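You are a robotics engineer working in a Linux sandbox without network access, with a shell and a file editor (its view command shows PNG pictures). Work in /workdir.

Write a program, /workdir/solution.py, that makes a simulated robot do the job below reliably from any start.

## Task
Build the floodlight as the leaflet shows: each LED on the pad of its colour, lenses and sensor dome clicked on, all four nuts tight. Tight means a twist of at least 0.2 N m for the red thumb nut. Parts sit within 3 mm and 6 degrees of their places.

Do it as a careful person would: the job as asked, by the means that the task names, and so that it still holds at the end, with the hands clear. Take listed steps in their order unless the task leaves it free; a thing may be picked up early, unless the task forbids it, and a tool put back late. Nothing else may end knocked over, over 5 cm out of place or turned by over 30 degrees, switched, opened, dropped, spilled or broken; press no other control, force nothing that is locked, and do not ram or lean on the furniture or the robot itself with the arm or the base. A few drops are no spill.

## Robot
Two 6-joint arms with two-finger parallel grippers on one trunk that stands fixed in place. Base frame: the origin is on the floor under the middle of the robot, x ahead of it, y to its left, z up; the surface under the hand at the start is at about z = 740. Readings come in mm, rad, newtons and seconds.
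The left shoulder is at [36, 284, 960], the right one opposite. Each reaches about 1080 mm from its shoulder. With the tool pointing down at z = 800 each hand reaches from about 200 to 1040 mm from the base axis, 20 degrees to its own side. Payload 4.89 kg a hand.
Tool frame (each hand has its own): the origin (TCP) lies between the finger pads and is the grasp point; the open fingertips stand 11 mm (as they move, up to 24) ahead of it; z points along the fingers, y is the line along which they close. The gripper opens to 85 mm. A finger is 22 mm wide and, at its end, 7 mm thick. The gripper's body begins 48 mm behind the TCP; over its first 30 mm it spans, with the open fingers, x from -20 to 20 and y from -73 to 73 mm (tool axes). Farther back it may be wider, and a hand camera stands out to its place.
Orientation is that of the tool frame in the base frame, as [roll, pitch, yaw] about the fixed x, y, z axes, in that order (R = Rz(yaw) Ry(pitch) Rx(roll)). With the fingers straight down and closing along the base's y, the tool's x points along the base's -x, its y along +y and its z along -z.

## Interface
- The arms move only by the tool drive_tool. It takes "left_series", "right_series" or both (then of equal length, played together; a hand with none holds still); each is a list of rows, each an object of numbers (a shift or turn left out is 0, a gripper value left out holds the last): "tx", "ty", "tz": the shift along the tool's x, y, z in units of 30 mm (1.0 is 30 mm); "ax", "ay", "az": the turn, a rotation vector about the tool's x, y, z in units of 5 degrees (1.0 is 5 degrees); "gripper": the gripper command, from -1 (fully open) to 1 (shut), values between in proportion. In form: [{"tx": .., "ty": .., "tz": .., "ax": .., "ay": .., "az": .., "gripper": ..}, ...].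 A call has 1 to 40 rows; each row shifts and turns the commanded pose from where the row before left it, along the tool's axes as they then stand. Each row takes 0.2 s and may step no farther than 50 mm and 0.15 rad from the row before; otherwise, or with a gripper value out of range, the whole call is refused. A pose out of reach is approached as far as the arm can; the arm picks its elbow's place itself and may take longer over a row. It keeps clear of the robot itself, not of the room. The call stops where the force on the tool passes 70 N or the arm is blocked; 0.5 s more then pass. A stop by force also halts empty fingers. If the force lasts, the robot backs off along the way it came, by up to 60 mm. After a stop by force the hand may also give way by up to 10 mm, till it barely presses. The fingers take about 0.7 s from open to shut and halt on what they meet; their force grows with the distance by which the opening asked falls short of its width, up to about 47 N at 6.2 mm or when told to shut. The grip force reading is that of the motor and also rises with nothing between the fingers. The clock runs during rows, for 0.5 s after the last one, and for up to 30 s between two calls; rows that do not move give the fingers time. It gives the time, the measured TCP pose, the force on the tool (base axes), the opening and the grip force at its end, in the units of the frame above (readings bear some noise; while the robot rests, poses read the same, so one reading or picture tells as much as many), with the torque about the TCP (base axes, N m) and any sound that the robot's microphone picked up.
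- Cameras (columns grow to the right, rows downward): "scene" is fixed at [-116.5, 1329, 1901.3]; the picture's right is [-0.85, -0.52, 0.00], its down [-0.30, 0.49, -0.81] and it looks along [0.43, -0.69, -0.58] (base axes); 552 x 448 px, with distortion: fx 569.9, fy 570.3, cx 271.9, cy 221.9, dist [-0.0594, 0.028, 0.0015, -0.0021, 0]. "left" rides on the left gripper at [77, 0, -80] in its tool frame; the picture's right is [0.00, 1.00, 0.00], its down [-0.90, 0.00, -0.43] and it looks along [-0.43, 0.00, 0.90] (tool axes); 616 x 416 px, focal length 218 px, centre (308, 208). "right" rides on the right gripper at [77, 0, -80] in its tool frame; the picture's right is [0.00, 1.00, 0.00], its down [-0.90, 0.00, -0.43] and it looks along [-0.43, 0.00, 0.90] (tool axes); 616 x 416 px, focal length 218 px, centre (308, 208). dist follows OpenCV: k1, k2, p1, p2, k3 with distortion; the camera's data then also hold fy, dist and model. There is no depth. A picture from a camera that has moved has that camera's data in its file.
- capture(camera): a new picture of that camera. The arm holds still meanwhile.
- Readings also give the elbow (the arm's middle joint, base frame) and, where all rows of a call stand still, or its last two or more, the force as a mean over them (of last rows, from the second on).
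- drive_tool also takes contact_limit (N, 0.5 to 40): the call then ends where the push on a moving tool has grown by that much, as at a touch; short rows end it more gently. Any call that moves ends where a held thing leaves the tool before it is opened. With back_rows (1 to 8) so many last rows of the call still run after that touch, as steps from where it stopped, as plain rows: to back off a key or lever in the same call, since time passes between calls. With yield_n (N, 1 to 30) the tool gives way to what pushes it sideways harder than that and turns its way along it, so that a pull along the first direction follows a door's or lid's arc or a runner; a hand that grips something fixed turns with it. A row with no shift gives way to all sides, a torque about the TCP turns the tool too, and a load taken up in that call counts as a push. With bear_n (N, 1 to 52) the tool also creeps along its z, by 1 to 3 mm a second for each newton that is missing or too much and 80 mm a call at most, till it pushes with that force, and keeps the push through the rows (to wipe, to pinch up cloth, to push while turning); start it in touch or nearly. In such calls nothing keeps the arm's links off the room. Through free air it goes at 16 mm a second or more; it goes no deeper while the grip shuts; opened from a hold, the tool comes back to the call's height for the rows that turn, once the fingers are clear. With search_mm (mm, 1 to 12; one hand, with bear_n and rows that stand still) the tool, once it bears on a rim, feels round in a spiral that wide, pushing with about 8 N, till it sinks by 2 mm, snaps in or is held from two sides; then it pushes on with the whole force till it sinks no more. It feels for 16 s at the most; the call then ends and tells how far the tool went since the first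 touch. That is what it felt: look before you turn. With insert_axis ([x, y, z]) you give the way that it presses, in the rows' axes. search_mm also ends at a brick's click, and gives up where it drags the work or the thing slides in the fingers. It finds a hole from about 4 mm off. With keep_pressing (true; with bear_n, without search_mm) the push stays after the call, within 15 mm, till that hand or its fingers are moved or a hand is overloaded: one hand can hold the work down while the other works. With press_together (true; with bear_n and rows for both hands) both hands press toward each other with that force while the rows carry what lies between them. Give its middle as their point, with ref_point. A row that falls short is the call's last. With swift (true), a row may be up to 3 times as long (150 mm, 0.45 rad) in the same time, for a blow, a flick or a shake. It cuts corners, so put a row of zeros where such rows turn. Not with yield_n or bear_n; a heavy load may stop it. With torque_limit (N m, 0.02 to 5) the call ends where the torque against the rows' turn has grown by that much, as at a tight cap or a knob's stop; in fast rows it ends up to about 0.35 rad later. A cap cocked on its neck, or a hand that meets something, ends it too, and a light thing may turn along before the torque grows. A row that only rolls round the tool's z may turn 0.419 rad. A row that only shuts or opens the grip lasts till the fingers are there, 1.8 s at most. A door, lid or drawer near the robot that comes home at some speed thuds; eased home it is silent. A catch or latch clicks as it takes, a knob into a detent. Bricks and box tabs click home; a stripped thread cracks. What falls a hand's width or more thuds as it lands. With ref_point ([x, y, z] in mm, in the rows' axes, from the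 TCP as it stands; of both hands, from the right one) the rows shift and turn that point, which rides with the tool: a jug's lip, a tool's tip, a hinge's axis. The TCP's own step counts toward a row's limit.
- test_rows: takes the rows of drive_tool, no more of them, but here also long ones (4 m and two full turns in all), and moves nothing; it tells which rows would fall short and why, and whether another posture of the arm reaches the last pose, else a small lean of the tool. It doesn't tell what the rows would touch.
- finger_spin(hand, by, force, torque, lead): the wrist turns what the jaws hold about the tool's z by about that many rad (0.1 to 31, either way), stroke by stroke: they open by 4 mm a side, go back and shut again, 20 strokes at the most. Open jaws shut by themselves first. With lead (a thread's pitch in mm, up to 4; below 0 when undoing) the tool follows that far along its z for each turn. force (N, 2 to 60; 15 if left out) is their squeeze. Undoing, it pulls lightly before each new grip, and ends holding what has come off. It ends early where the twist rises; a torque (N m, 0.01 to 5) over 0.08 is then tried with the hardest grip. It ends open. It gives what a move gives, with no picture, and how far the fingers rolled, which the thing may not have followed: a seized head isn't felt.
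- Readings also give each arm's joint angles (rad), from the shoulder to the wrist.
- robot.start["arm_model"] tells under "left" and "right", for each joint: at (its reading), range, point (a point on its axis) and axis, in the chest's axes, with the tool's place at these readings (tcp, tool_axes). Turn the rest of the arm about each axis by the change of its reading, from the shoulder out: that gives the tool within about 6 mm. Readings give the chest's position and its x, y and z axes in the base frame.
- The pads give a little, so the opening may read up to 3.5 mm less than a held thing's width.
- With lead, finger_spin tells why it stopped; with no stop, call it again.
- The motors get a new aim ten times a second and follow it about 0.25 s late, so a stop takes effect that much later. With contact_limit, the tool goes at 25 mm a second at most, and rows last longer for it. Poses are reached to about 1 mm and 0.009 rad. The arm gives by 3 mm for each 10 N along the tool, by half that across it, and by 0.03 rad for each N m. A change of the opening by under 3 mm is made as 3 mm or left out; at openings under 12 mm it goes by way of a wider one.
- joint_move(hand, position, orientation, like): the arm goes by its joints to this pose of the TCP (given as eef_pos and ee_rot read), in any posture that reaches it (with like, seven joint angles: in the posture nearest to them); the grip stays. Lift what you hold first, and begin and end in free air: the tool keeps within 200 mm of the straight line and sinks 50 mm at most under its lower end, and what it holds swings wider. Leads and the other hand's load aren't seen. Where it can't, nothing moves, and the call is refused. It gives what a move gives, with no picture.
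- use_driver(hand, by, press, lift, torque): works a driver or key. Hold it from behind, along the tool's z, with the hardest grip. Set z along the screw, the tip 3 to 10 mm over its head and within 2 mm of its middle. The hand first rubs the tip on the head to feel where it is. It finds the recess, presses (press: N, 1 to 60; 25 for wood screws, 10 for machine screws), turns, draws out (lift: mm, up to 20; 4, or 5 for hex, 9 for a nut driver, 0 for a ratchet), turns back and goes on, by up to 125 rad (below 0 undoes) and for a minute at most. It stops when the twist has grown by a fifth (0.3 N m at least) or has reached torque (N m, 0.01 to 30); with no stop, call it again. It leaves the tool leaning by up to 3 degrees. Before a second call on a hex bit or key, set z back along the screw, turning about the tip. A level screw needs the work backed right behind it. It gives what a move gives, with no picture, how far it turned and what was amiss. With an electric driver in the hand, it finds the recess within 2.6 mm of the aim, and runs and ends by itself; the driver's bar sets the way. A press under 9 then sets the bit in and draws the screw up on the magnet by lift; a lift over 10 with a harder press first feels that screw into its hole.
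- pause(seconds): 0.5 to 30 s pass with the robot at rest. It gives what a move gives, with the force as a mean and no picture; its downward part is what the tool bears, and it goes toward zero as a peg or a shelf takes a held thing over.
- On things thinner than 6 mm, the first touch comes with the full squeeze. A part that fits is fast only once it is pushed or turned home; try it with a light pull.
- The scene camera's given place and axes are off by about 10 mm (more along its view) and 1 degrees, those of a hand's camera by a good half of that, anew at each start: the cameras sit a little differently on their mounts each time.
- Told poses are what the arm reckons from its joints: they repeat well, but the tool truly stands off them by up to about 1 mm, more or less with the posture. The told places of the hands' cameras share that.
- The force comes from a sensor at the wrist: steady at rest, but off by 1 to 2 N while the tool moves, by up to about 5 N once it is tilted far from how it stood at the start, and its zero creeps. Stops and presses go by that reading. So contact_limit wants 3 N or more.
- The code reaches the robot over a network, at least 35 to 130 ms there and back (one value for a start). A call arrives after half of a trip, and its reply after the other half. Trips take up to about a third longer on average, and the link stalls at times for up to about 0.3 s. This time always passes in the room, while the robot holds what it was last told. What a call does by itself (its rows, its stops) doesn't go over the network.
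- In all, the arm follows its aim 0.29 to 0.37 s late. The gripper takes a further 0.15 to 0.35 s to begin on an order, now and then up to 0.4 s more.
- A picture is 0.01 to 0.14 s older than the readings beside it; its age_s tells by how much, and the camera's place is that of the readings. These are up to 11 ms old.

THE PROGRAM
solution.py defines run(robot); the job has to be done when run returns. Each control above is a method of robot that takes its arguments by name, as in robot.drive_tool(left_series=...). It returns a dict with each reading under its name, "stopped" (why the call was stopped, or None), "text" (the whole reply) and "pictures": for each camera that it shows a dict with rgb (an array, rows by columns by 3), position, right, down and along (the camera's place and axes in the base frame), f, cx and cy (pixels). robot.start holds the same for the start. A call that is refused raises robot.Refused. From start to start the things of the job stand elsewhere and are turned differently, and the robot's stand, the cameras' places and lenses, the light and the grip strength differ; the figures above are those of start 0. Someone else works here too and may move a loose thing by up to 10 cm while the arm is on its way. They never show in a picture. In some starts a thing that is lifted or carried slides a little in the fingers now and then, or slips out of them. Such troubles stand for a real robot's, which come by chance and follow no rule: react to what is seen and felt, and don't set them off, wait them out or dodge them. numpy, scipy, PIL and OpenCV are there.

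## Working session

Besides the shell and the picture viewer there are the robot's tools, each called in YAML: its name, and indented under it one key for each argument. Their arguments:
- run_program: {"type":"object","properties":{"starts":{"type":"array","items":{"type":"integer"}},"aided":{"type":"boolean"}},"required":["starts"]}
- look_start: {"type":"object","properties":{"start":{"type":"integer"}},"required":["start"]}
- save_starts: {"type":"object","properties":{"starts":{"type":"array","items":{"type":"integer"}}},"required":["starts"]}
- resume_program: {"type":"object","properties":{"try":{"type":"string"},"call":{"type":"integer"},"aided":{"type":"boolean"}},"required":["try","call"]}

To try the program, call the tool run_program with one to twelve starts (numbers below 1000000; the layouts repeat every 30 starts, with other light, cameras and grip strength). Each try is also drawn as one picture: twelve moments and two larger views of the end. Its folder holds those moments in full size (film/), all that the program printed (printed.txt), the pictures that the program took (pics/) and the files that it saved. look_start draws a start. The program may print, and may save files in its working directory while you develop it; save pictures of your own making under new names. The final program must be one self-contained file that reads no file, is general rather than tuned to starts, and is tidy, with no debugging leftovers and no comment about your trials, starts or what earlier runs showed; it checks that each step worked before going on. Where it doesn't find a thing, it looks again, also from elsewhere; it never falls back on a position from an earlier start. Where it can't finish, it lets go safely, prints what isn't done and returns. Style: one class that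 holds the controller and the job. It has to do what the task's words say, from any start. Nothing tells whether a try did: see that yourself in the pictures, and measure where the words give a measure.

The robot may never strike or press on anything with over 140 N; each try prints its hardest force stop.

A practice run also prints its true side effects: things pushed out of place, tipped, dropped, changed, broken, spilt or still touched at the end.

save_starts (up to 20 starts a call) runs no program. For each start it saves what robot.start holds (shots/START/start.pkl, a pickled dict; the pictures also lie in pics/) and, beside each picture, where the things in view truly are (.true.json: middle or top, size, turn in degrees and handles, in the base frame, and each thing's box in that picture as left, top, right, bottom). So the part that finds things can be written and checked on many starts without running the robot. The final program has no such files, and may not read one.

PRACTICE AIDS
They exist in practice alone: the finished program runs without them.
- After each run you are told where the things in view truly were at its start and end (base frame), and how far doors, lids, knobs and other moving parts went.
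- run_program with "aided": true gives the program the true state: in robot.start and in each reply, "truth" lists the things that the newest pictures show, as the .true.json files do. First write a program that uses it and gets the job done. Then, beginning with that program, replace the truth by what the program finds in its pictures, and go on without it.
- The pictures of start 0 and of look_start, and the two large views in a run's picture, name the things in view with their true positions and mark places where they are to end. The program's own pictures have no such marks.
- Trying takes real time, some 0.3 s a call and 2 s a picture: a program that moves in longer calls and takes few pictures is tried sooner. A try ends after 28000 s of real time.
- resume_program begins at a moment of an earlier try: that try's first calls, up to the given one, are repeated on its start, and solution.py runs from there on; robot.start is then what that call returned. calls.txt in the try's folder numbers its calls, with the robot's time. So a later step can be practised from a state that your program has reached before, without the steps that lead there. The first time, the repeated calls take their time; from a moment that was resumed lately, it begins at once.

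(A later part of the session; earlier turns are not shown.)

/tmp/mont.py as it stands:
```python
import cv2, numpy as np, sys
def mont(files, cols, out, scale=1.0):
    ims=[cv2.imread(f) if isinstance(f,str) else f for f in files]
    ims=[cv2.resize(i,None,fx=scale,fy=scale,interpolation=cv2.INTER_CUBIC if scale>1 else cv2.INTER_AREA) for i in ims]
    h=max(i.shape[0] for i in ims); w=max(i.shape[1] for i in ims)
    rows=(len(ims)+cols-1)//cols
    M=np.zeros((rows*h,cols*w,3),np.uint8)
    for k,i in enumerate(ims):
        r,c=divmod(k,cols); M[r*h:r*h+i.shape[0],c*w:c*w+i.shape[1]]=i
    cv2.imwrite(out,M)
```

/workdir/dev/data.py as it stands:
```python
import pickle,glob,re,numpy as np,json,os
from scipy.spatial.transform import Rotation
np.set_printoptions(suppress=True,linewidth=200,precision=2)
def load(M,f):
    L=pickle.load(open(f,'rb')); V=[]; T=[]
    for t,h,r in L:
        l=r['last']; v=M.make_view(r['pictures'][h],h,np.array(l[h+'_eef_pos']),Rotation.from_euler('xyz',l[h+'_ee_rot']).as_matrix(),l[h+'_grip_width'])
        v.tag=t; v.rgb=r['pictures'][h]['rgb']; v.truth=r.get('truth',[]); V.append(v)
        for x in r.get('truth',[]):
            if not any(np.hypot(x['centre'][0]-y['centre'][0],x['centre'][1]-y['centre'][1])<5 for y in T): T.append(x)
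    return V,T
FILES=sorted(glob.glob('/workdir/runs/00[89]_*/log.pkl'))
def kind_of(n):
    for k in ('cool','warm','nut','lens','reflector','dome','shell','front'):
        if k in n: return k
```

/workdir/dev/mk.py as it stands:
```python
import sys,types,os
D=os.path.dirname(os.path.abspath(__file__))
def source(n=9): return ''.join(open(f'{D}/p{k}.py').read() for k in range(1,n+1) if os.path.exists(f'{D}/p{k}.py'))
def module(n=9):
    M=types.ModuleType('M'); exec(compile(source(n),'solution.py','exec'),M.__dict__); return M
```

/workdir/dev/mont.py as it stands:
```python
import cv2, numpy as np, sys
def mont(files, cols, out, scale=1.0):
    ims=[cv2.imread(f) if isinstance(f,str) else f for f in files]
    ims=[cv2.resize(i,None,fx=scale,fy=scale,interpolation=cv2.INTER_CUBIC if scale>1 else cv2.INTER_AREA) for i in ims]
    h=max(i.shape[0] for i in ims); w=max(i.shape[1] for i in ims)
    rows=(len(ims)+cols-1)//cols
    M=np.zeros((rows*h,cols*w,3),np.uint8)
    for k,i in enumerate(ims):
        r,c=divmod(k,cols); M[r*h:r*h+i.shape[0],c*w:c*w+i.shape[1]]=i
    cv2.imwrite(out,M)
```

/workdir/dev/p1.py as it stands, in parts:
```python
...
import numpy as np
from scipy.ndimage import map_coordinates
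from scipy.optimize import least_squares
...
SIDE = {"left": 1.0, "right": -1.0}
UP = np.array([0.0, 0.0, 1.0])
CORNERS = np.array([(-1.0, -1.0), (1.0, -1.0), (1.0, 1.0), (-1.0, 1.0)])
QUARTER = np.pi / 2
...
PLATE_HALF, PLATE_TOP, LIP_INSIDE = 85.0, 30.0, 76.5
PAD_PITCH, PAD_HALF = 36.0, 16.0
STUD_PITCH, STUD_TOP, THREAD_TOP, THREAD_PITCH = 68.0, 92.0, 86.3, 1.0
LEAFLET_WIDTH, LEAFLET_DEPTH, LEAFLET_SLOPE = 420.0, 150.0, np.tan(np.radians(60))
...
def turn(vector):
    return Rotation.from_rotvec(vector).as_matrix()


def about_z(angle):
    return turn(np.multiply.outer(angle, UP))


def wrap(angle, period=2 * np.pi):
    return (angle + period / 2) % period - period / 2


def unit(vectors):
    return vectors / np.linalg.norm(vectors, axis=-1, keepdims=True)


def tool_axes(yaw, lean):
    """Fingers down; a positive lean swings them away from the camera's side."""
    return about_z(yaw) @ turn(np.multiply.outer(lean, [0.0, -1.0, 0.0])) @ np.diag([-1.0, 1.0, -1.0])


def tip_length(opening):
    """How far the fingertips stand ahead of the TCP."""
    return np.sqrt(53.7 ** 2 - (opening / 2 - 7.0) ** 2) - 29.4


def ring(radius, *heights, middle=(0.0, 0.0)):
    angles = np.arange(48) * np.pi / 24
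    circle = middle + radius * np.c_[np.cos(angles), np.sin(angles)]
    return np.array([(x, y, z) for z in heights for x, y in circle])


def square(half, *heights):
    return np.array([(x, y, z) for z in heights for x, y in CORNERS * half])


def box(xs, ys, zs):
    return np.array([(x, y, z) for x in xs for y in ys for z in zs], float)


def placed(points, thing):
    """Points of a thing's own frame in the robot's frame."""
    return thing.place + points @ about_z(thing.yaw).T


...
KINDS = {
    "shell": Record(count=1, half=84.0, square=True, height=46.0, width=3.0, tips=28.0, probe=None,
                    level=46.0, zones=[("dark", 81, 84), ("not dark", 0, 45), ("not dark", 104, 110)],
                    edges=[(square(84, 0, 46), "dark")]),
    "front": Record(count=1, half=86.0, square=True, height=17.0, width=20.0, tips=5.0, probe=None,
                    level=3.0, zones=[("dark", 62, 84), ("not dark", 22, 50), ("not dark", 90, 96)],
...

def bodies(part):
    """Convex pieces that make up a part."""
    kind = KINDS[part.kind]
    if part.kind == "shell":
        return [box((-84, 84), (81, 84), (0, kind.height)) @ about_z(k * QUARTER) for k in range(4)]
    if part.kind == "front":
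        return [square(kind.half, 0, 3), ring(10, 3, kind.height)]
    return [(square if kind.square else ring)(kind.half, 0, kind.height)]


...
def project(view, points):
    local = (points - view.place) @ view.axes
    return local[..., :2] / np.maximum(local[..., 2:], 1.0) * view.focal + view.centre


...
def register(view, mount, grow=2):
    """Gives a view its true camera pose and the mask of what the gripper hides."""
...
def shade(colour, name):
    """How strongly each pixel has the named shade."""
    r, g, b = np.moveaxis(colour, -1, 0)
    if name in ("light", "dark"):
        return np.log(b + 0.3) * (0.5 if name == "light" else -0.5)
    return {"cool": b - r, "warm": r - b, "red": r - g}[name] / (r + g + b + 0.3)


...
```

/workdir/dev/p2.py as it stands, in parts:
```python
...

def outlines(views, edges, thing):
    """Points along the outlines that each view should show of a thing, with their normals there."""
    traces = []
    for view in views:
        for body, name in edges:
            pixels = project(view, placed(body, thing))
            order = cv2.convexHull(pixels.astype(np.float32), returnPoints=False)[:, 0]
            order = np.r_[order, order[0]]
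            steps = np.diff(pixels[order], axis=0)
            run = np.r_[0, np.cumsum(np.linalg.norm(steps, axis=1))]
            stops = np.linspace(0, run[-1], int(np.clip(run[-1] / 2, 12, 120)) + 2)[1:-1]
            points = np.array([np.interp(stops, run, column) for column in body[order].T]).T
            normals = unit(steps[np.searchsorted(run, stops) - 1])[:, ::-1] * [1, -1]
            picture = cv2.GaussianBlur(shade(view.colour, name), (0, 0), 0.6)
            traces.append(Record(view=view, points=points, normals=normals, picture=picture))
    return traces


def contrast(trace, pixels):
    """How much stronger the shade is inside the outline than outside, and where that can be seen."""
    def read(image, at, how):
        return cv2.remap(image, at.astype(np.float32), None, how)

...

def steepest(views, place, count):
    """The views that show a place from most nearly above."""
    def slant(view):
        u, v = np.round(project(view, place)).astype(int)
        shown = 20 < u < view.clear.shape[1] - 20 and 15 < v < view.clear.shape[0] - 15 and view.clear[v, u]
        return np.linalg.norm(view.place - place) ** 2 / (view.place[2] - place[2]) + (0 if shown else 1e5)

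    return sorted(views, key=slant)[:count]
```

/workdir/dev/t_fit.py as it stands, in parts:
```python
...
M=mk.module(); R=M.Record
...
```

View /workdir/dev/m.png

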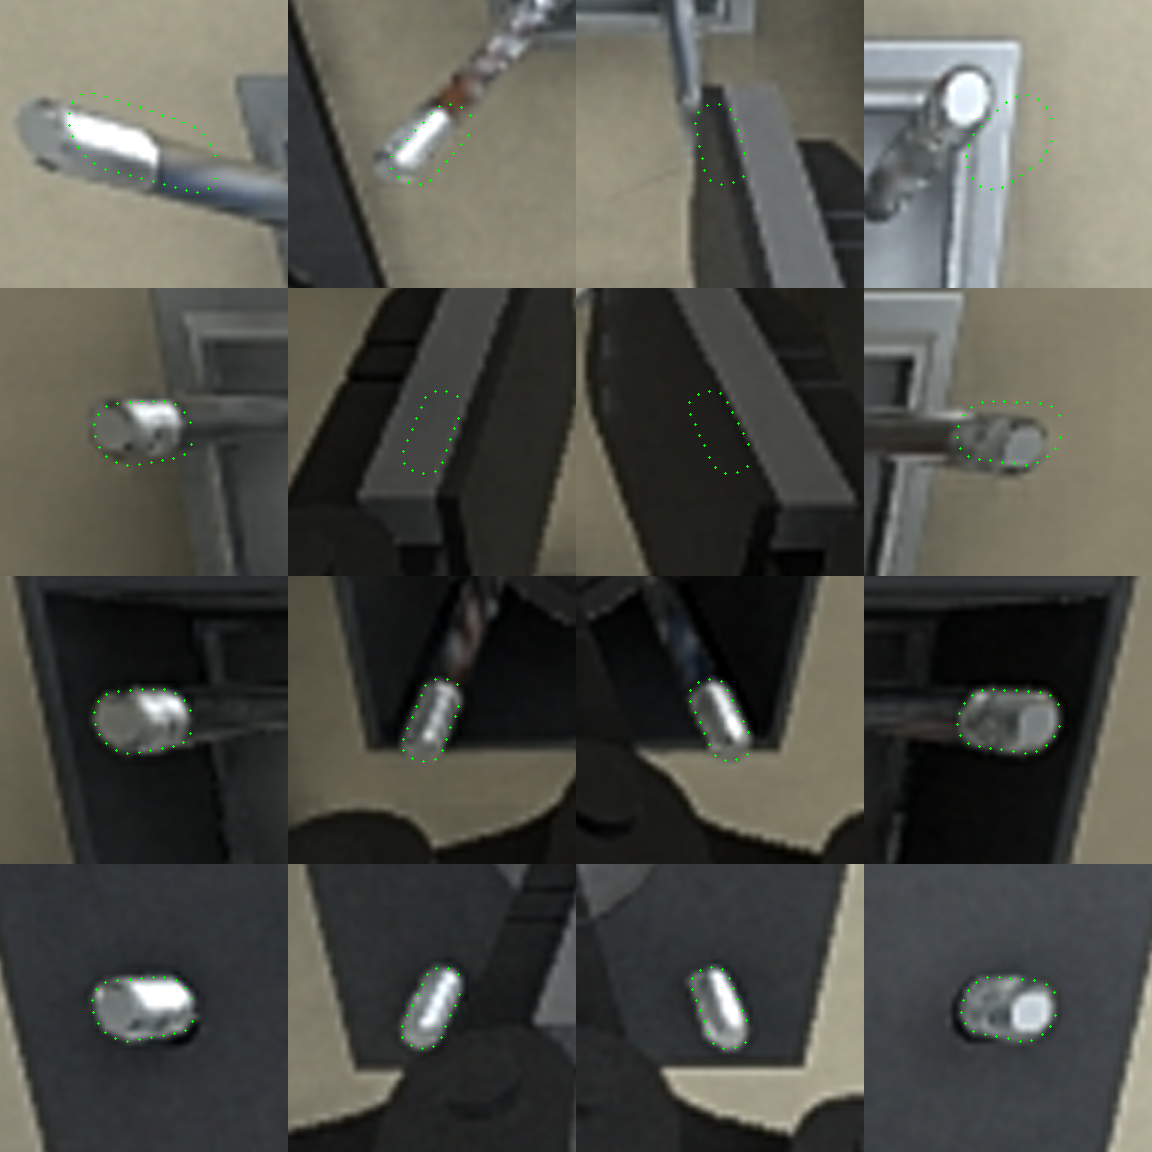

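```bash
cd /workdir/dev; python - <<'E'
import pickle,glob,cv2
from mont import mont
ims=[]
for f in sorted(glob.glob('/workdir/runs/017_*/log.pkl')):
    L=[(t,h,r) for t,h,r in pickle.load(open(f,'rb')) if 'refl' in t]
    for t,h,r in L[:2] if len(ims)<8 else []: ims.append(r['pictures'][h]['rgb'][195:315,245:372,::-1].copy())
L=pickle.load(open('/workdir/runs/013_start0/log.pkl','rb'))
for i in (24,25,27,28): t,h,r=L[i]; ims.append(r['pictures'][h]['rgb'][195-(25 if i==24 else 0):315-(25 if i==24 else 0),245:372,::-1].copy())
mont(ims,4,'m.png',3)
E
```

```text
(no output)
```

View /workdir/dev/m.png

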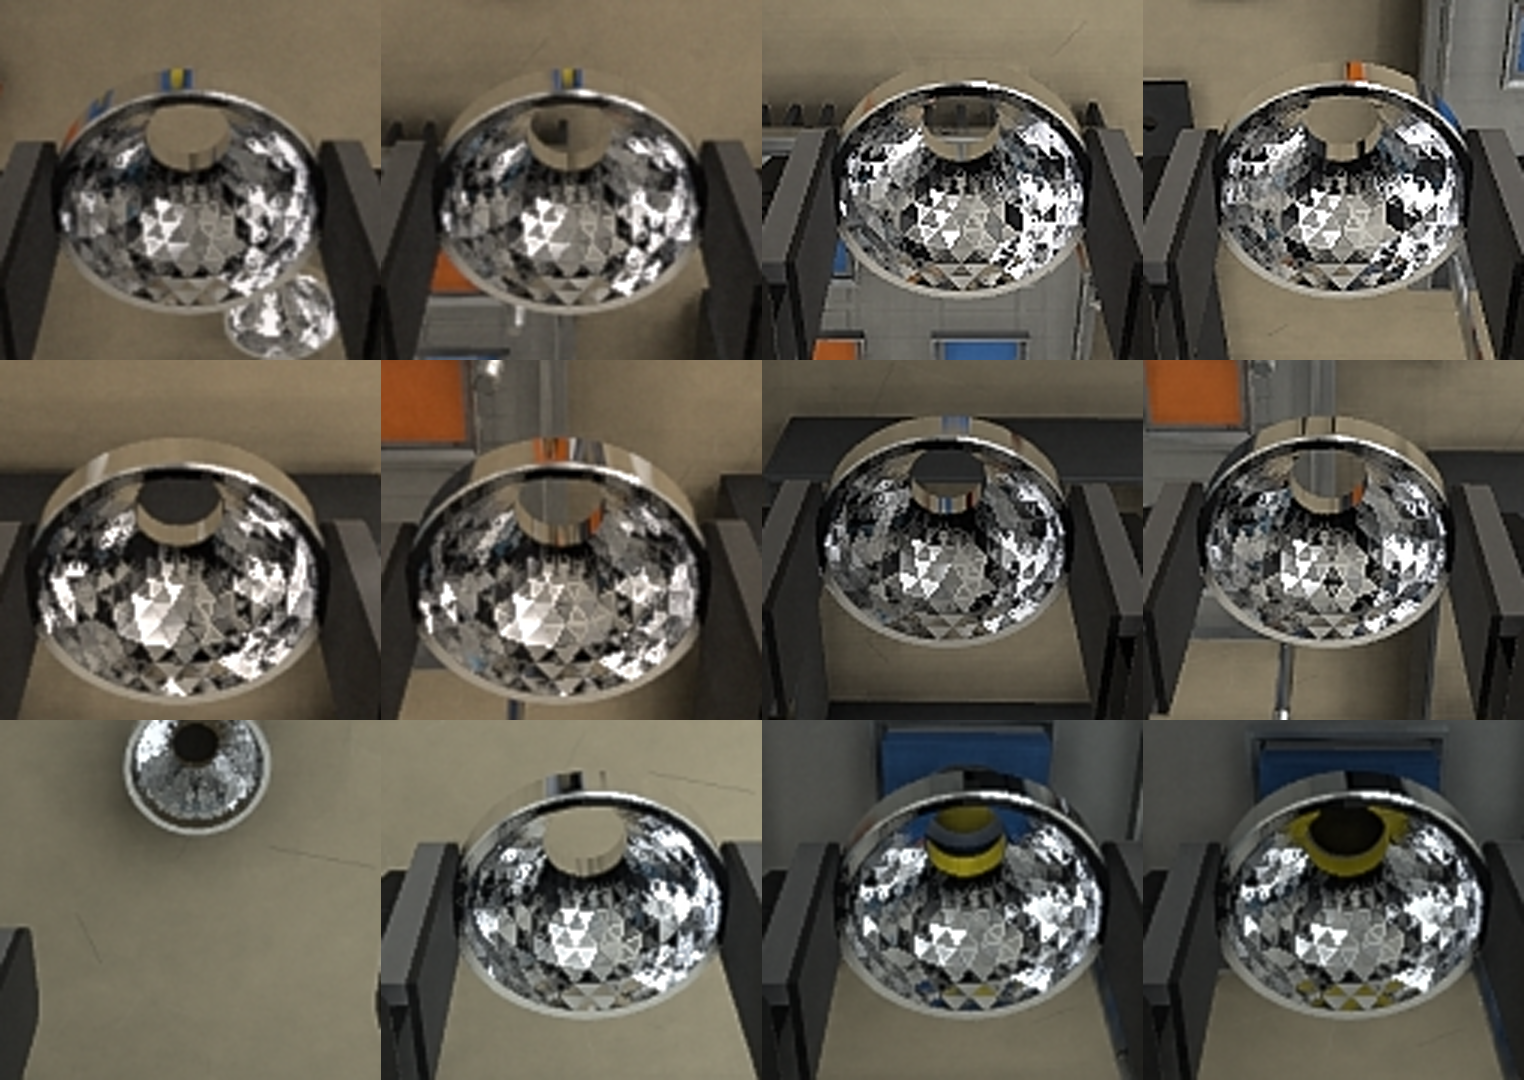

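```bash
cd /workdir/dev; cat > t_drift.py <<'E'
from data import *
import mk, cv2, collections,sys
from t_fit import mont, M, R
C=pickle.load(open('C0.pkl','rb'))
M.KINDS['reflector'].edges=[(M.ring(25,32),'light'),(M.ring(22.5,32),'dark')]
def profiles(view,K,part):
    out=[]
    for t in M.outlines([view],K.edges,part):
        px=M.project(view,M.placed(t.points,part)); off=np.arange(-8,8.01,.25)
        s,ok=M.contrast(t,px+off[:,None,None]*t.normals); out.append((s,ok))
    return out
S=collections.defaultdict(list)
for f in ('012','013','014','015','016'):
  V,T=load(M,f'/workdir/runs/{f}_start0/log.pkl'); first=None
  for i,v in enumerate(V):
    M.register(v,C[v.hand].mount)
    w=v.tag.split()[0]
    if w not in('held','over','near'): continue
    c=[t for t in v.truth if kind_of(t['name']) and np.linalg.norm(np.array(t['centre'])-v.tcp)<(100 if 'shell' in v.tag or 'x'==v.tag[-1] else 45)]
    if not c: continue
    t=min(c,key=lambda t:np.linalg.norm(np.array(t['centre'])-v.tcp)); k=kind_of(t['name']); K=M.KINDS[k]
    ty=np.arctan2(-v.tool[1,0],-v.tool[0,0])
    if w=='held':
        g=R(place=np.r_[t['centre'][:2],np.mean(t['foot_top_z'])-K.height/2],yaw=np.radians(t['yaw'])); hold=((g.place-v.tcp)@v.tool,g.yaw-ty)
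    g=R(place=v.tcp+v.tool@hold[0],yaw=ty+hold[1])
    r=M.fit([v],K.edges,g,4,0.05 if K.square else 0,tip_about=v.tool[:,0 if k=='shell' else 1])
    pts=np.concatenate([b for b,_ in K.edges])
    px=M.project(v,r.place+pts@(M.turn(v.tool[:,0 if k=='shell' else 1]*r.tip)@M.about_z(r.yaw)).T)
    cur=np.r_[(r.place-v.tcp)@v.tool,np.degrees(r.yaw-ty),np.degrees(r.tip)]
    r2=M.fit([v],K.edges,g,4,0.05 if K.square else 0); cur2=(r2.place-v.tcp)@v.tool
    if w=='held': first=cur; first2=cur2
    else: S[k,w].append(np.r_[cur-first,(cur2-first2)[:2],r2.score])
for k,a in S.items(): print(k,len(a),'rms',np.sqrt(np.mean(np.square(a),0)),'max',np.abs(a).max(0)[:7])
E
python t_drift.py
```

```text
('warm', 'over') 4 rms [0.16 0.37 0.47 0.24 0.51 0.14 0.38 0.6 ] max [0.22 0.59 0.84 0.42 0.84 0.2  0.63]
('warm', 'near') 4 rms [1.66 0.44 2.2  0.15 1.66 0.24 0.82 0.76] max [1.92 0.8  2.58 0.26 2.59 0.36 1.51]
('cool', 'over') 3 rms [0.4  0.22 0.15 0.23 1.32 0.26 0.19 0.58] max [0.59 0.24 0.21 0.38 2.21 0.38 0.23]
('cool', 'near') 3 rms [1.05 0.13 1.66 0.21 2.07 0.19 0.12 0.67] max [1.3  0.17 1.76 0.31 2.39 0.24 0.15]
('reflector', 'over') 8 rms [2.47 0.97 1.47 0.   2.36 0.98 1.21 0.55] max [5.37 2.64 3.76 0.   6.04 2.33 3.07]
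('reflector', 'near') 8 rms [0.48 0.4  0.59 0.   0.73 0.41 0.59 0.66] max [0.72 0.93 0.95 0.   1.66 0.8  1.56]
('lens', 'over') 8 rms [0.19 0.28 0.39 0.   0.44 0.29 0.29 0.81] max [0.35 0.52 0.53 0.   0.91 0.5  0.45]
('lens', 'near') 8 rms [0.87 1.04 2.04 0.   5.08 1.66 0.79 0.59] max [ 1.88  2.7   4.57  0.   10.81  2.94  1.63]
('shell', 'over') 1 rms [0.24 3.44 1.1  0.1  0.9  0.15 1.87 0.81] max [0.24 3.44 1.1  0.1  0.9  0.15 1.87]
('shell', 'near') 1 rms [0.14 4.12 0.56 0.06 0.9  0.09 3.59 0.77] max [0.14 4.12 0.56 0.06 0.9  0.09 3.59]
('front', 'over') 1 rms [0.46 0.4  1.34 0.14 2.02 0.52 1.   0.59] max [0.46 0.4  1.34 0.14 2.02 0.52 1.  ]
('front', 'near') 1 rms [0.43 0.14 1.77 0.16 2.07 0.47 0.3  0.73] max [0.43 0.14 1.77 0.16 2.07 0.47 0.3 ]
('nut', 'over') 2 rms [1.49 0.16 1.97 0.   0.45 0.22 0.2  0.82] max [2.11 0.22 2.73 0.   0.57 0.24 0.21]
('nut', 'near') 2 rms [1.75 0.19 2.19 0.   0.75 0.21 0.24 0.78] max [2.12 0.26 2.79 0.   1.02 0.29 0.3 ]
('dome', 'over') 1 rms [0.57 0.65 0.24 0.   2.18 0.26 1.11 0.73] max [0.57 0.65 0.24 0.   2.18 0.26 1.11]
('dome', 'near') 1 rms [0.27 0.62 0.05 0.   1.86 0.57 0.79 0.78] max [0.27 0.62 0.05 0.   1.86 0.57 0.79]
```

```bash
cd /workdir/dev; cat > t_drift.py <<'E'
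from data import *
import mk, cv2, collections,sys
from t_fit import mont, M, R
from scipy.ndimage import uniform_filter1d
C=pickle.load(open('C0.pkl','rb'))
def drift(before,after,edges,part):
    offsets=np.arange(-12,12.01,0.25)[:,None,None]
    pairs=zip(M.outlines([before],edges,part),M.outlines([after],edges,part))
    shifts=[]
    for old,new in zip(*( [R(**{**vars(t),'picture':cv2.GaussianBlur(M.shade(v.colour,n),(0,0),.6)}) for t,(_,n) in zip(M.outlines([before],edges,part),edges)] for v in (before,after))):
        px=M.project(before,M.placed(old.points,part))+offsets*old.normals
        (a,ok),(b,_)=M.contrast(old,px),M.contrast(new,px)
        a,b=(np.tanh(np.abs(s)/0.12)*ok for s in(a,b))
        a=a[32:-32]; a=a-a.mean(0)
        match=np.array([(a*b[k:k+len(a)]).sum(0) for k in range(65)])
        match=uniform_filter1d(match,len(px[0])//6,axis=1,mode='wrap')
        good=ok[44:53].all(0)
        shifts.append((np.abs(match.argmax(0)-32)/4)[good])
    return np.percentile(np.concatenate(shifts),[50,65,80])
S=collections.defaultdict(list)
def go(V,f):
  first=None
  for i,v in enumerate(V):
    M.register(v,C[v.hand].mount)
    w=v.tag.split()[0]
    if w not in('held','over','near'): continue
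    c=[t for t in v.truth if kind_of(t['name']) and np.linalg.norm(np.array(t['centre'])-v.tcp)<(100 if 'shell' in v.tag or 'x'==v.tag[-1] else 45)]
    if not c: continue
    t=min(c,key=lambda t:np.linalg.norm(np.array(t['centre'])-v.tcp)); k=kind_of(t['name']); K=M.KINDS[k]
    if w=='held':
        g=R(place=np.r_[t['centre'][:2],np.mean(t['foot_top_z'])-K.height/2],yaw=np.radians(t['yaw'])); first=v
    else:
        S[k].append(drift(first,v,K.edges,g))
        v2=R(**vars(v)); v2.colour=np.roll(v.colour,2,0); S[k+' +2px'].append(drift(first,v2,K.edges,g))
for f in ('012','013','014','015','016'): go(load(M,f'/workdir/runs/{f}_start0/log.pkl')[0],f)
for k,a in S.items(): print(k,len(a),'min',np.min(a,0),'med',np.median(a,0),'max',np.max(a,0))
E
python t_drift.py
```

```text
warm 8 min [0. 0. 0.] med [0.25 0.25 0.38] max [0.5  0.75 0.75]
warm +2px 8 min [1.75 2.   2.  ] med [2.12 2.12 2.25] max [2.5  2.75 2.75]
cool 6 min [0.   0.25 0.25] med [0.38 0.5  0.5 ] max [0.5  0.75 1.  ]
cool +2px 6 min [2.   2.25 2.25] med [2.12 2.38 2.5 ] max [2.5  2.75 2.9 ]
reflector 16 min [0. 0. 0.] med [0.   0.   0.25] max [0.   0.25 3.  ]
reflector +2px 16 min [1.75 1.75 2.  ] med [2. 2. 2.] max [2.   2.   3.25]
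lens 16 min [0. 0. 0.] med [0.   0.25 0.62] max [1.  5.  6.5]
lens +2px 16 min [1.  1.5 1.5] med [1.75 1.75 2.  ] max [2.   2.25 5.25]
shell 2 min [0. 0. 1.] med [0. 0. 1.] max [0. 0. 1.]
shell +2px 2 min [2. 2. 2.] med [2. 2. 2.] max [2. 2. 2.]
front 2 min [0.   0.25 0.25] med [0.   0.25 0.25] max [0.   0.25 0.25]
front +2px 2 min [1.5 2.  2. ] med [1.5 2.  2. ] max [1.5 2.  2. ]
nut 4 min [0. 0. 0.] med [0.31 0.38 0.5 ] max [0.5  0.53 0.75]
nut +2px 4 min [1.75 2.   2.  ] med [1.75 2.12 2.25] max [1.75 2.28 2.5 ]
dome 2 min [0.   1.12 1.5 ] med [0.12 1.25 1.5 ] max [0.25 1.38 1.5 ]
dome +2px 2 min [1.75 3.12 3.5 ] med [1.75 3.19 3.5 ] max [1.75 3.25 3.5 ]
```

```bash
cd /workdir/dev; python - <<'E'
s=open('p2.py').read()
s=s.replace('''def outlines(views, edges, thing):''','''def smooth_shade(view, name):
    return cv2.GaussianBlur(shade(view.colour, name), (0, 0), 0.6)


def outlines(views, edges, thing):''')
s=s.replace('''            picture = cv2.GaussianBlur(shade(view.colour, name), (0, 0), 0.6)
            traces.append(Record(view=view, points=points, normals=normals, picture=picture))
''','''            traces.append(Record(view=view, points=points, normals=normals, name=name,
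                                 picture=smooth_shade(view, name)))
''')
s=s.replace('''def steepest(views''','''def drift(before, after, part):
    """By how many pixels the outlines of a held part have moved between two views."""
    lags, shifts = np.arange(-12, 12.01, 0.25), []
    for trace in outlines([before], KINDS[part.kind].edges, part):
        pixels = project(before, placed(trace.points, part)) + lags[:, None, None] * trace.normals
        old, valid = contrast(trace, pixels)
        trace.picture = smooth_shade(after, trace.name)
        old, new = (np.tanh(np.abs(edge) / 0.12) * valid for edge in (old, contrast(trace, pixels)[0]))
        core = old[32:-32] - old[32:-32].mean(0)
        match = np.array([(core * new[k:k + len(core)]).sum(0) for k in range(65)])
        match = uniform_filter1d(match, match.shape[1] // 6, axis=1, mode="wrap")
        shifts += list(np.abs(lags[16 + match.argmax(0)])[valid[44:53].all(0)])
    return np.median(shifts)


def steepest(views''')
open('p2.py','w').write(s)
s=open('p1.py').read()
s=s.replace("from scipy.ndimage import map_coordinates","from scipy.ndimage import maximum_filter1d, uniform_filter1d")
s=s.replace('''edges=[(square(84, 0, 46), "dark")]),''','''edges=[(square(84, 0, 46), "dark"), (square(81, 0), "light")]),''')
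s=s.replace('''width=3.0, tips=28.0, probe=None''','''width=3.0, tips=28.0, probe=0.0''').replace("tips=5.0, probe=None","tips=5.0, probe=0.0")
s=s.replace('''def bodies(part):''','''# seat: the height of a fitted part. rest: how much higher it is when it is first set down.
# entry: how much higher it has to be to move sideways.
SEATS = {
    "cool": Record(seat=30.0, rest=0.0, entry=8.0),
    "warm": Record(seat=30.0, rest=0.0, entry=8.0),
    "reflector": Record(seat=35.0, rest=0.0, entry=11.0),
    "lens": Record(seat=64.0, rest=1.5, entry=7.0),
    "shell": Record(seat=30.0, rest=2.2, entry=12.0),
    "front": Record(seat=76.0, rest=0.5, entry=21.0),
    "nut": Record(seat=79.7, rest=6.6, entry=16.0),
    "dome": Record(seat=80.5, rest=1.0, entry=16.0),
}
CLICKING = ("lens", "dome")


def moved(edges, middle, height=0.0):
    return [(body + [*middle, height], name) for body, name in edges]


def fitted_edges(name):
    return moved(KINDS[name].edges, (0, 0), SEATS[name].seat)


def leaflet_steps(pads):
    """The steps of the leaflet, each a list of slots; 'under' is what an empty slot looks like."""
    def slots(names, middles, unders):
        return [Record(kind=name, middle=np.array(middle), under=under, done=False)
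                for name, middle, under in zip(names, middles, unders)]

    stacks, studs = CORNERS * PAD_PITCH, CORNERS * STUD_PITCH
    stud = [(ring(3, 80, STUD_TOP - 0.5), "light")]
    return [slots(pads, stacks, [[(square(PAD_HALF, PLATE_TOP), colour)] for colour in pads]),
            slots(["reflector"] * 4, stacks, [fitted_edges(colour) for colour in pads]),
            slots(["lens"] * 4, stacks, [fitted_edges("reflector")] * 4),
            slots(["shell"], [(0, 0)], [sum((moved(fitted_edges("lens"), m) for m in stacks), [])]),
            slots(["front"], [(0, 0)], [sum((moved(stud, m) for m in studs), [])]),
            slots(["nut"] * 4, studs, [stud] * 4),
            slots(["dome"], [(0, 0)], [[(ring(9.8, 90.5, 92.7), "light")]])]


def bodies(part):''')
open('p1.py','w').write(s)
E
cat > p4.py <<'E'


# ---------------------------------------------------------------- reach and clearance

ARM_SPAN, WRIST_TURN, CROSSING = 811.0, 2.7, 175.0
LEANS = (0.0, 0.15, -0.15, 0.3, -0.3, 0.45, -0.45, 0.6, -0.6, 0.8, -0.8)
HOVER = 20.0


def posture(hand, poses):
    """How the arm stands at tool poses: its heading, by how much it overreaches, and its wrist's joints."""
    side = SIDE[hand]
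    shoulder = np.array([60.0, 420.0 * side, 960.0])
    axes = tool_axes(poses[..., 3], poses[..., 4])
    last = poses[..., :3] - 242 * axes[..., 2]
    dx, dy, _ = np.moveaxis(last - shoulder, -1, 0)
    heading = np.arctan2(dy, dx) + side * np.arcsin(134 / np.maximum(np.hypot(dx, dy), 135))
    ahead, across = about_z(heading)[..., 0], about_z(heading)[..., 1]
    first = last - 100 * unit(np.cross(axes[..., 2], across))
    span = np.hypot(((first - shoulder) * ahead).sum(-1), first[..., 2] - shoulder[2])
    return Record(axes=axes, heading=heading, ahead=ahead, excess=span - ARM_SPAN,
                  joints=np.stack([last, first, first + side * 127 * across], -2))


def unwound(hand, poses):
    """The poses with their yaws taken within half a turn of the arm's heading."""
    poses = np.array(poses, float)
    heading = posture(hand, poses).heading
    poses[..., 3] = heading + wrap(poses[..., 3] - heading)
    return poses


def raised(poses, height):
    return poses + np.array([0, 0, height, 0, 0])


def discs(hand, poses, opening, load=None):
    """Level discs (x, y, z, radius) that bound the hand, the wrist and the load from below."""
    tip, half = tip_length(opening), opening / 2
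    balls = [(82, 0, -100, 22), (-42, 0, -102, 20), (0, 0, -140, 40), (0, 0, -185, 50)]
    for s in (-1, 1):
        balls += [(x, s * (half + 3.5), tip - 4, 4) for x in (-7.5, 0, 7.5)]
        balls += [(0, s * (half + 7), tip - 14, 8), (0, s * (half + 7), tip - 28, 10),
                  (0, s * (half + 11), tip - 52, 16), (0, s * 56, -56, 22)]
    balls = np.array(balls, float)
    arm = posture(hand, poses)
    middles = np.concatenate([poses[..., None, :3] + balls[:, :3] @ np.swapaxes(arm.axes, -1, -2), arm.joints], -2)
    radii = np.r_[balls[:, 3], 62, 62, 62]
    middles[..., 2] -= radii
    if load:
        kind = KINDS[load.kind]
        bottom = poses[..., :3] + about_z(poses[..., 3]) @ load.offset
        middles = np.concatenate([middles, bottom[..., None, :]], -2)
        radii = np.r_[radii, kind.half * (1.42 if kind.square else 1.0)]
    return np.concatenate([middles, np.broadcast_to(radii[:, None], middles.shape[:-1] + (1,))], -1)


def prisms(thing, pieces):
    """Upright prisms (x, y, yaw, half length, half width, corner radius, top) round a thing's pieces."""
    rows = []
    for piece in pieces:
        low, high = piece.min(0), piece.max(0)
        halves = (high - low)[:2] / 2
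        radius = halves[0] if len(piece) > 8 else 0.0
        rows.append([*placed((low + high) / 2, thing)[:2], thing.yaw, *(halves - radius), radius,
                     thing.place[2] + high[2]])
    return rows


def room_prisms(room):
    """The leaflet as a flight of stairs, and the wall beyond the table's right edge."""
    stairs = [box((room.leaflet.x + x, room.leaflet.x + LEAFLET_DEPTH), room.leaflet.ys,
                  (0, (x + 10) * LEAFLET_SLOPE)) for x in np.arange(0, LEAFLET_DEPTH, 10)]
    wall = box((0, 2000), (room.ys[0] - 500, room.ys[0]), (0, 2000))
    return prisms(Record(place=UP * room.table, yaw=0.0), stairs + [wall])


def gaps(rounds, obstacles):
    """For each disc and prism: the gap seen from above, and how far the prism's top is over the disc."""
    x, y, yaw, length, width, radius, top = np.array(obstacles).T
    dx, dy = rounds[..., 0, None] - x, rounds[..., 1, None] - y
    u = np.abs(dx * np.cos(yaw) + dy * np.sin(yaw)) - length
    v = np.abs(dy * np.cos(yaw) - dx * np.sin(yaw)) - width
    aside = np.hypot(np.maximum(u, 0), np.maximum(v, 0)) + np.minimum(np.maximum(u, v), 0)
    return aside - radius - rounds[..., 3, None], top - rounds[..., 2, None]


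def clearance(rounds, obstacles):
    """The least gap between discs and the prisms that reach up to them."""
    aside, over = gaps(rounds, obstacles)
    return np.where(over > 0, aside, 1e3).min((-1, -2))


def within_reach(hand, poses, room):
    """The poses, drawn in where the arm would overreach or come near the wall."""
    poses = np.array(poses, float)
    for _ in range(2):
        arm = posture(hand, poses)
        poses[..., :3] -= 1.03 * np.maximum(arm.excess, 0)[..., None] * arm.ahead
        if room:
            poses[..., 1] += np.maximum(room.ys[0] + 63 - arm.joints[..., 1].min(-1), 0)
    return poses


def spaced(corners, step):
    """Poses along straight lines between corners, near enough to each other for one row each."""
    poses = [corners[0]]
    for start, goal in zip(corners, corners[1:]):
        rows = max(np.linalg.norm((goal - start)[:3]) / step, np.linalg.norm((goal - start)[3:]) / 0.13, 1)
        poses += list(np.linspace(start, goal, int(np.ceil(rows)) + 1)[1:])
    return np.array(poses)


def route(hand, start, goal, opening, load, obstacles, room):
    """Poses that lead straight up, over the obstacles (as low as is safe with a load) and straight down."""
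    low = np.array([start, goal])
    if load:
        low[:, 2] = low[:, 2].min()
    line = within_reach(hand, spaced(low, 35), room)
    aside, over = gaps(discs(hand, line, opening, load), obstacles)
    line[:, 2] += np.where(aside < 14, over + 10, 0).max((-1, -2)).clip(0)
    line[:, 2] = np.maximum(line[:, 2], maximum_filter1d(line[:, 2] * (line[:, 2] > low[:, 2].min() + 1), 3))
    up, down = start.copy(), goal.copy()
    up[2], down[2] = max(start[2], line[0, 2]), max(goal[2], line[-1, 2])
    middle = within_reach(hand, spaced([start, up, up, *line[1:-1], down, down, goal], 38), room)
    return [*middle[1:-1], goal]


def tool_poses(hand, load, places, yaws):
    """Poses of the tool that bring a held part to these places and yaws."""
    places, yaws = np.broadcast_arrays(places, np.asarray(yaws)[..., None] - load.yaw)
    tcps = places - about_z(yaws[..., 0]) @ load.offset
    return unwound(hand, np.concatenate([tcps, yaws[..., :1], np.full_like(yaws[..., :1], load.lean)], -1))


def merits(hand, poses, lift, opening, obstacles, table):
    """How good the poses are to come down to from a height; minus infinity where they won't do."""
    arm, rounds = posture(hand, poses), discs(hand, poses, opening)
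    gap = clearance(rounds, obstacles)
    excess = np.maximum(arm.excess, posture(hand, raised(poses, lift)).excess)
    twist = np.abs(poses[..., 3] - arm.heading)
    sound = ((gap > 1.5) & (excess < 0) & (twist < WRIST_TURN) & (SIDE[hand] * poses[..., 1] > -CROSSING)
             & (rounds[..., :4, 2].min(-1) > table + 10))
    merit = np.minimum(gap, 12) - 12 * np.abs(poses[..., 4]) - 0.8 * twist - 0.15 * (excess + 25).clip(0)
    return np.where(sound, merit, -np.inf)


def hold(part, pose):
    """How a part lies in a hand that closes on it at this pose; a round part takes the hand's yaw."""
    return Record(kind=part.kind, offset=about_z(-pose[3]) @ (part.place - pose[:3]), lean=pose[4],
                  yaw=part.yaw - pose[3] if KINDS[part.kind].square else 0.0)


def grasp_pose(hand, part, yaw, lean, wall):
    """Where the tool is to close on a part; 'wall' is how far off its middle, along the closing line."""
    kind = KINDS[part.kind]
    tips = max(kind.tips, 1.5 + 11 * abs(np.sin(lean)))
    axes = tool_axes(yaw, lean)
    tcp = part.place + UP * (tips + 4) + wall * axes[:, 1] - (tip_length(kind.width) - 4) * axes[:, 2]
    return unwound(hand, [*tcp, yaw, lean])


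def grasps(hand, part, leans, obstacles, table):
    """The ways in which a hand can take a part, the best first."""
    kind = KINDS[part.kind]
    flat = kind.square and part.kind != "front"
    yaws = part.yaw + QUARTER * np.arange(4) if flat else np.radians(np.arange(0, 360, 10))
    ways = [(yaw, lean, wall) for yaw in yaws for lean in leans
            for wall in ((-82.5, 82.5) if part.kind == "shell" else (0.0,))]
    poses = np.array([grasp_pose(hand, part, *way) for way in ways])
    lift = kind.height - kind.tips + HOVER
    found = []
    for slack, cost in ((14, 0), (7, 5)):
        merit = merits(hand, poses, lift, kind.width + slack, obstacles, table) - cost
        found += [Record(hand=hand, part=part, pose=pose, wall=way[2], lift=lift, opening=kind.width + slack, merit=m)
                  for pose, way, m in zip(poses, ways, merit) if np.isfinite(m)]
    return sorted(found, key=lambda grasp: -grasp.merit)
E
python - <<'E'
import mk,numpy as np
np.set_printoptions(suppress=True,precision=2,linewidth=200)
M=mk.module(); R=M.Record
print(M.posture('left',np.array([522.2,203.7,1017.2,0,0])))
print(M.discs('left',np.array([[522.2,203.7,1017.2,0,0]]*3),50).shape, M.unwound('left',[[700,0,800,6.,0],[700,0,800,3.,0]]))
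E
```

```text
namespace(axes=array([[-1.,  0.,  0.],
       [ 0.,  1.,  0.],
       [ 0.,  0., -1.]]), heading=np.float64(-0.17200278469503555), ahead=array([ 0.99, -0.17,  0.  ]), excess=np.float64(-317.543807797293), joints=array([[ 522.2 ,  203.7 , 1259.2 ],
       [ 423.68,  220.82, 1259.2 ],
       [ 445.41,  345.94, 1259.2 ]]))
(3, 21, 4) [[700.     0.   800.    -0.28   0.  ]
 [700.     0.   800.    -3.28   0.  ]]
```

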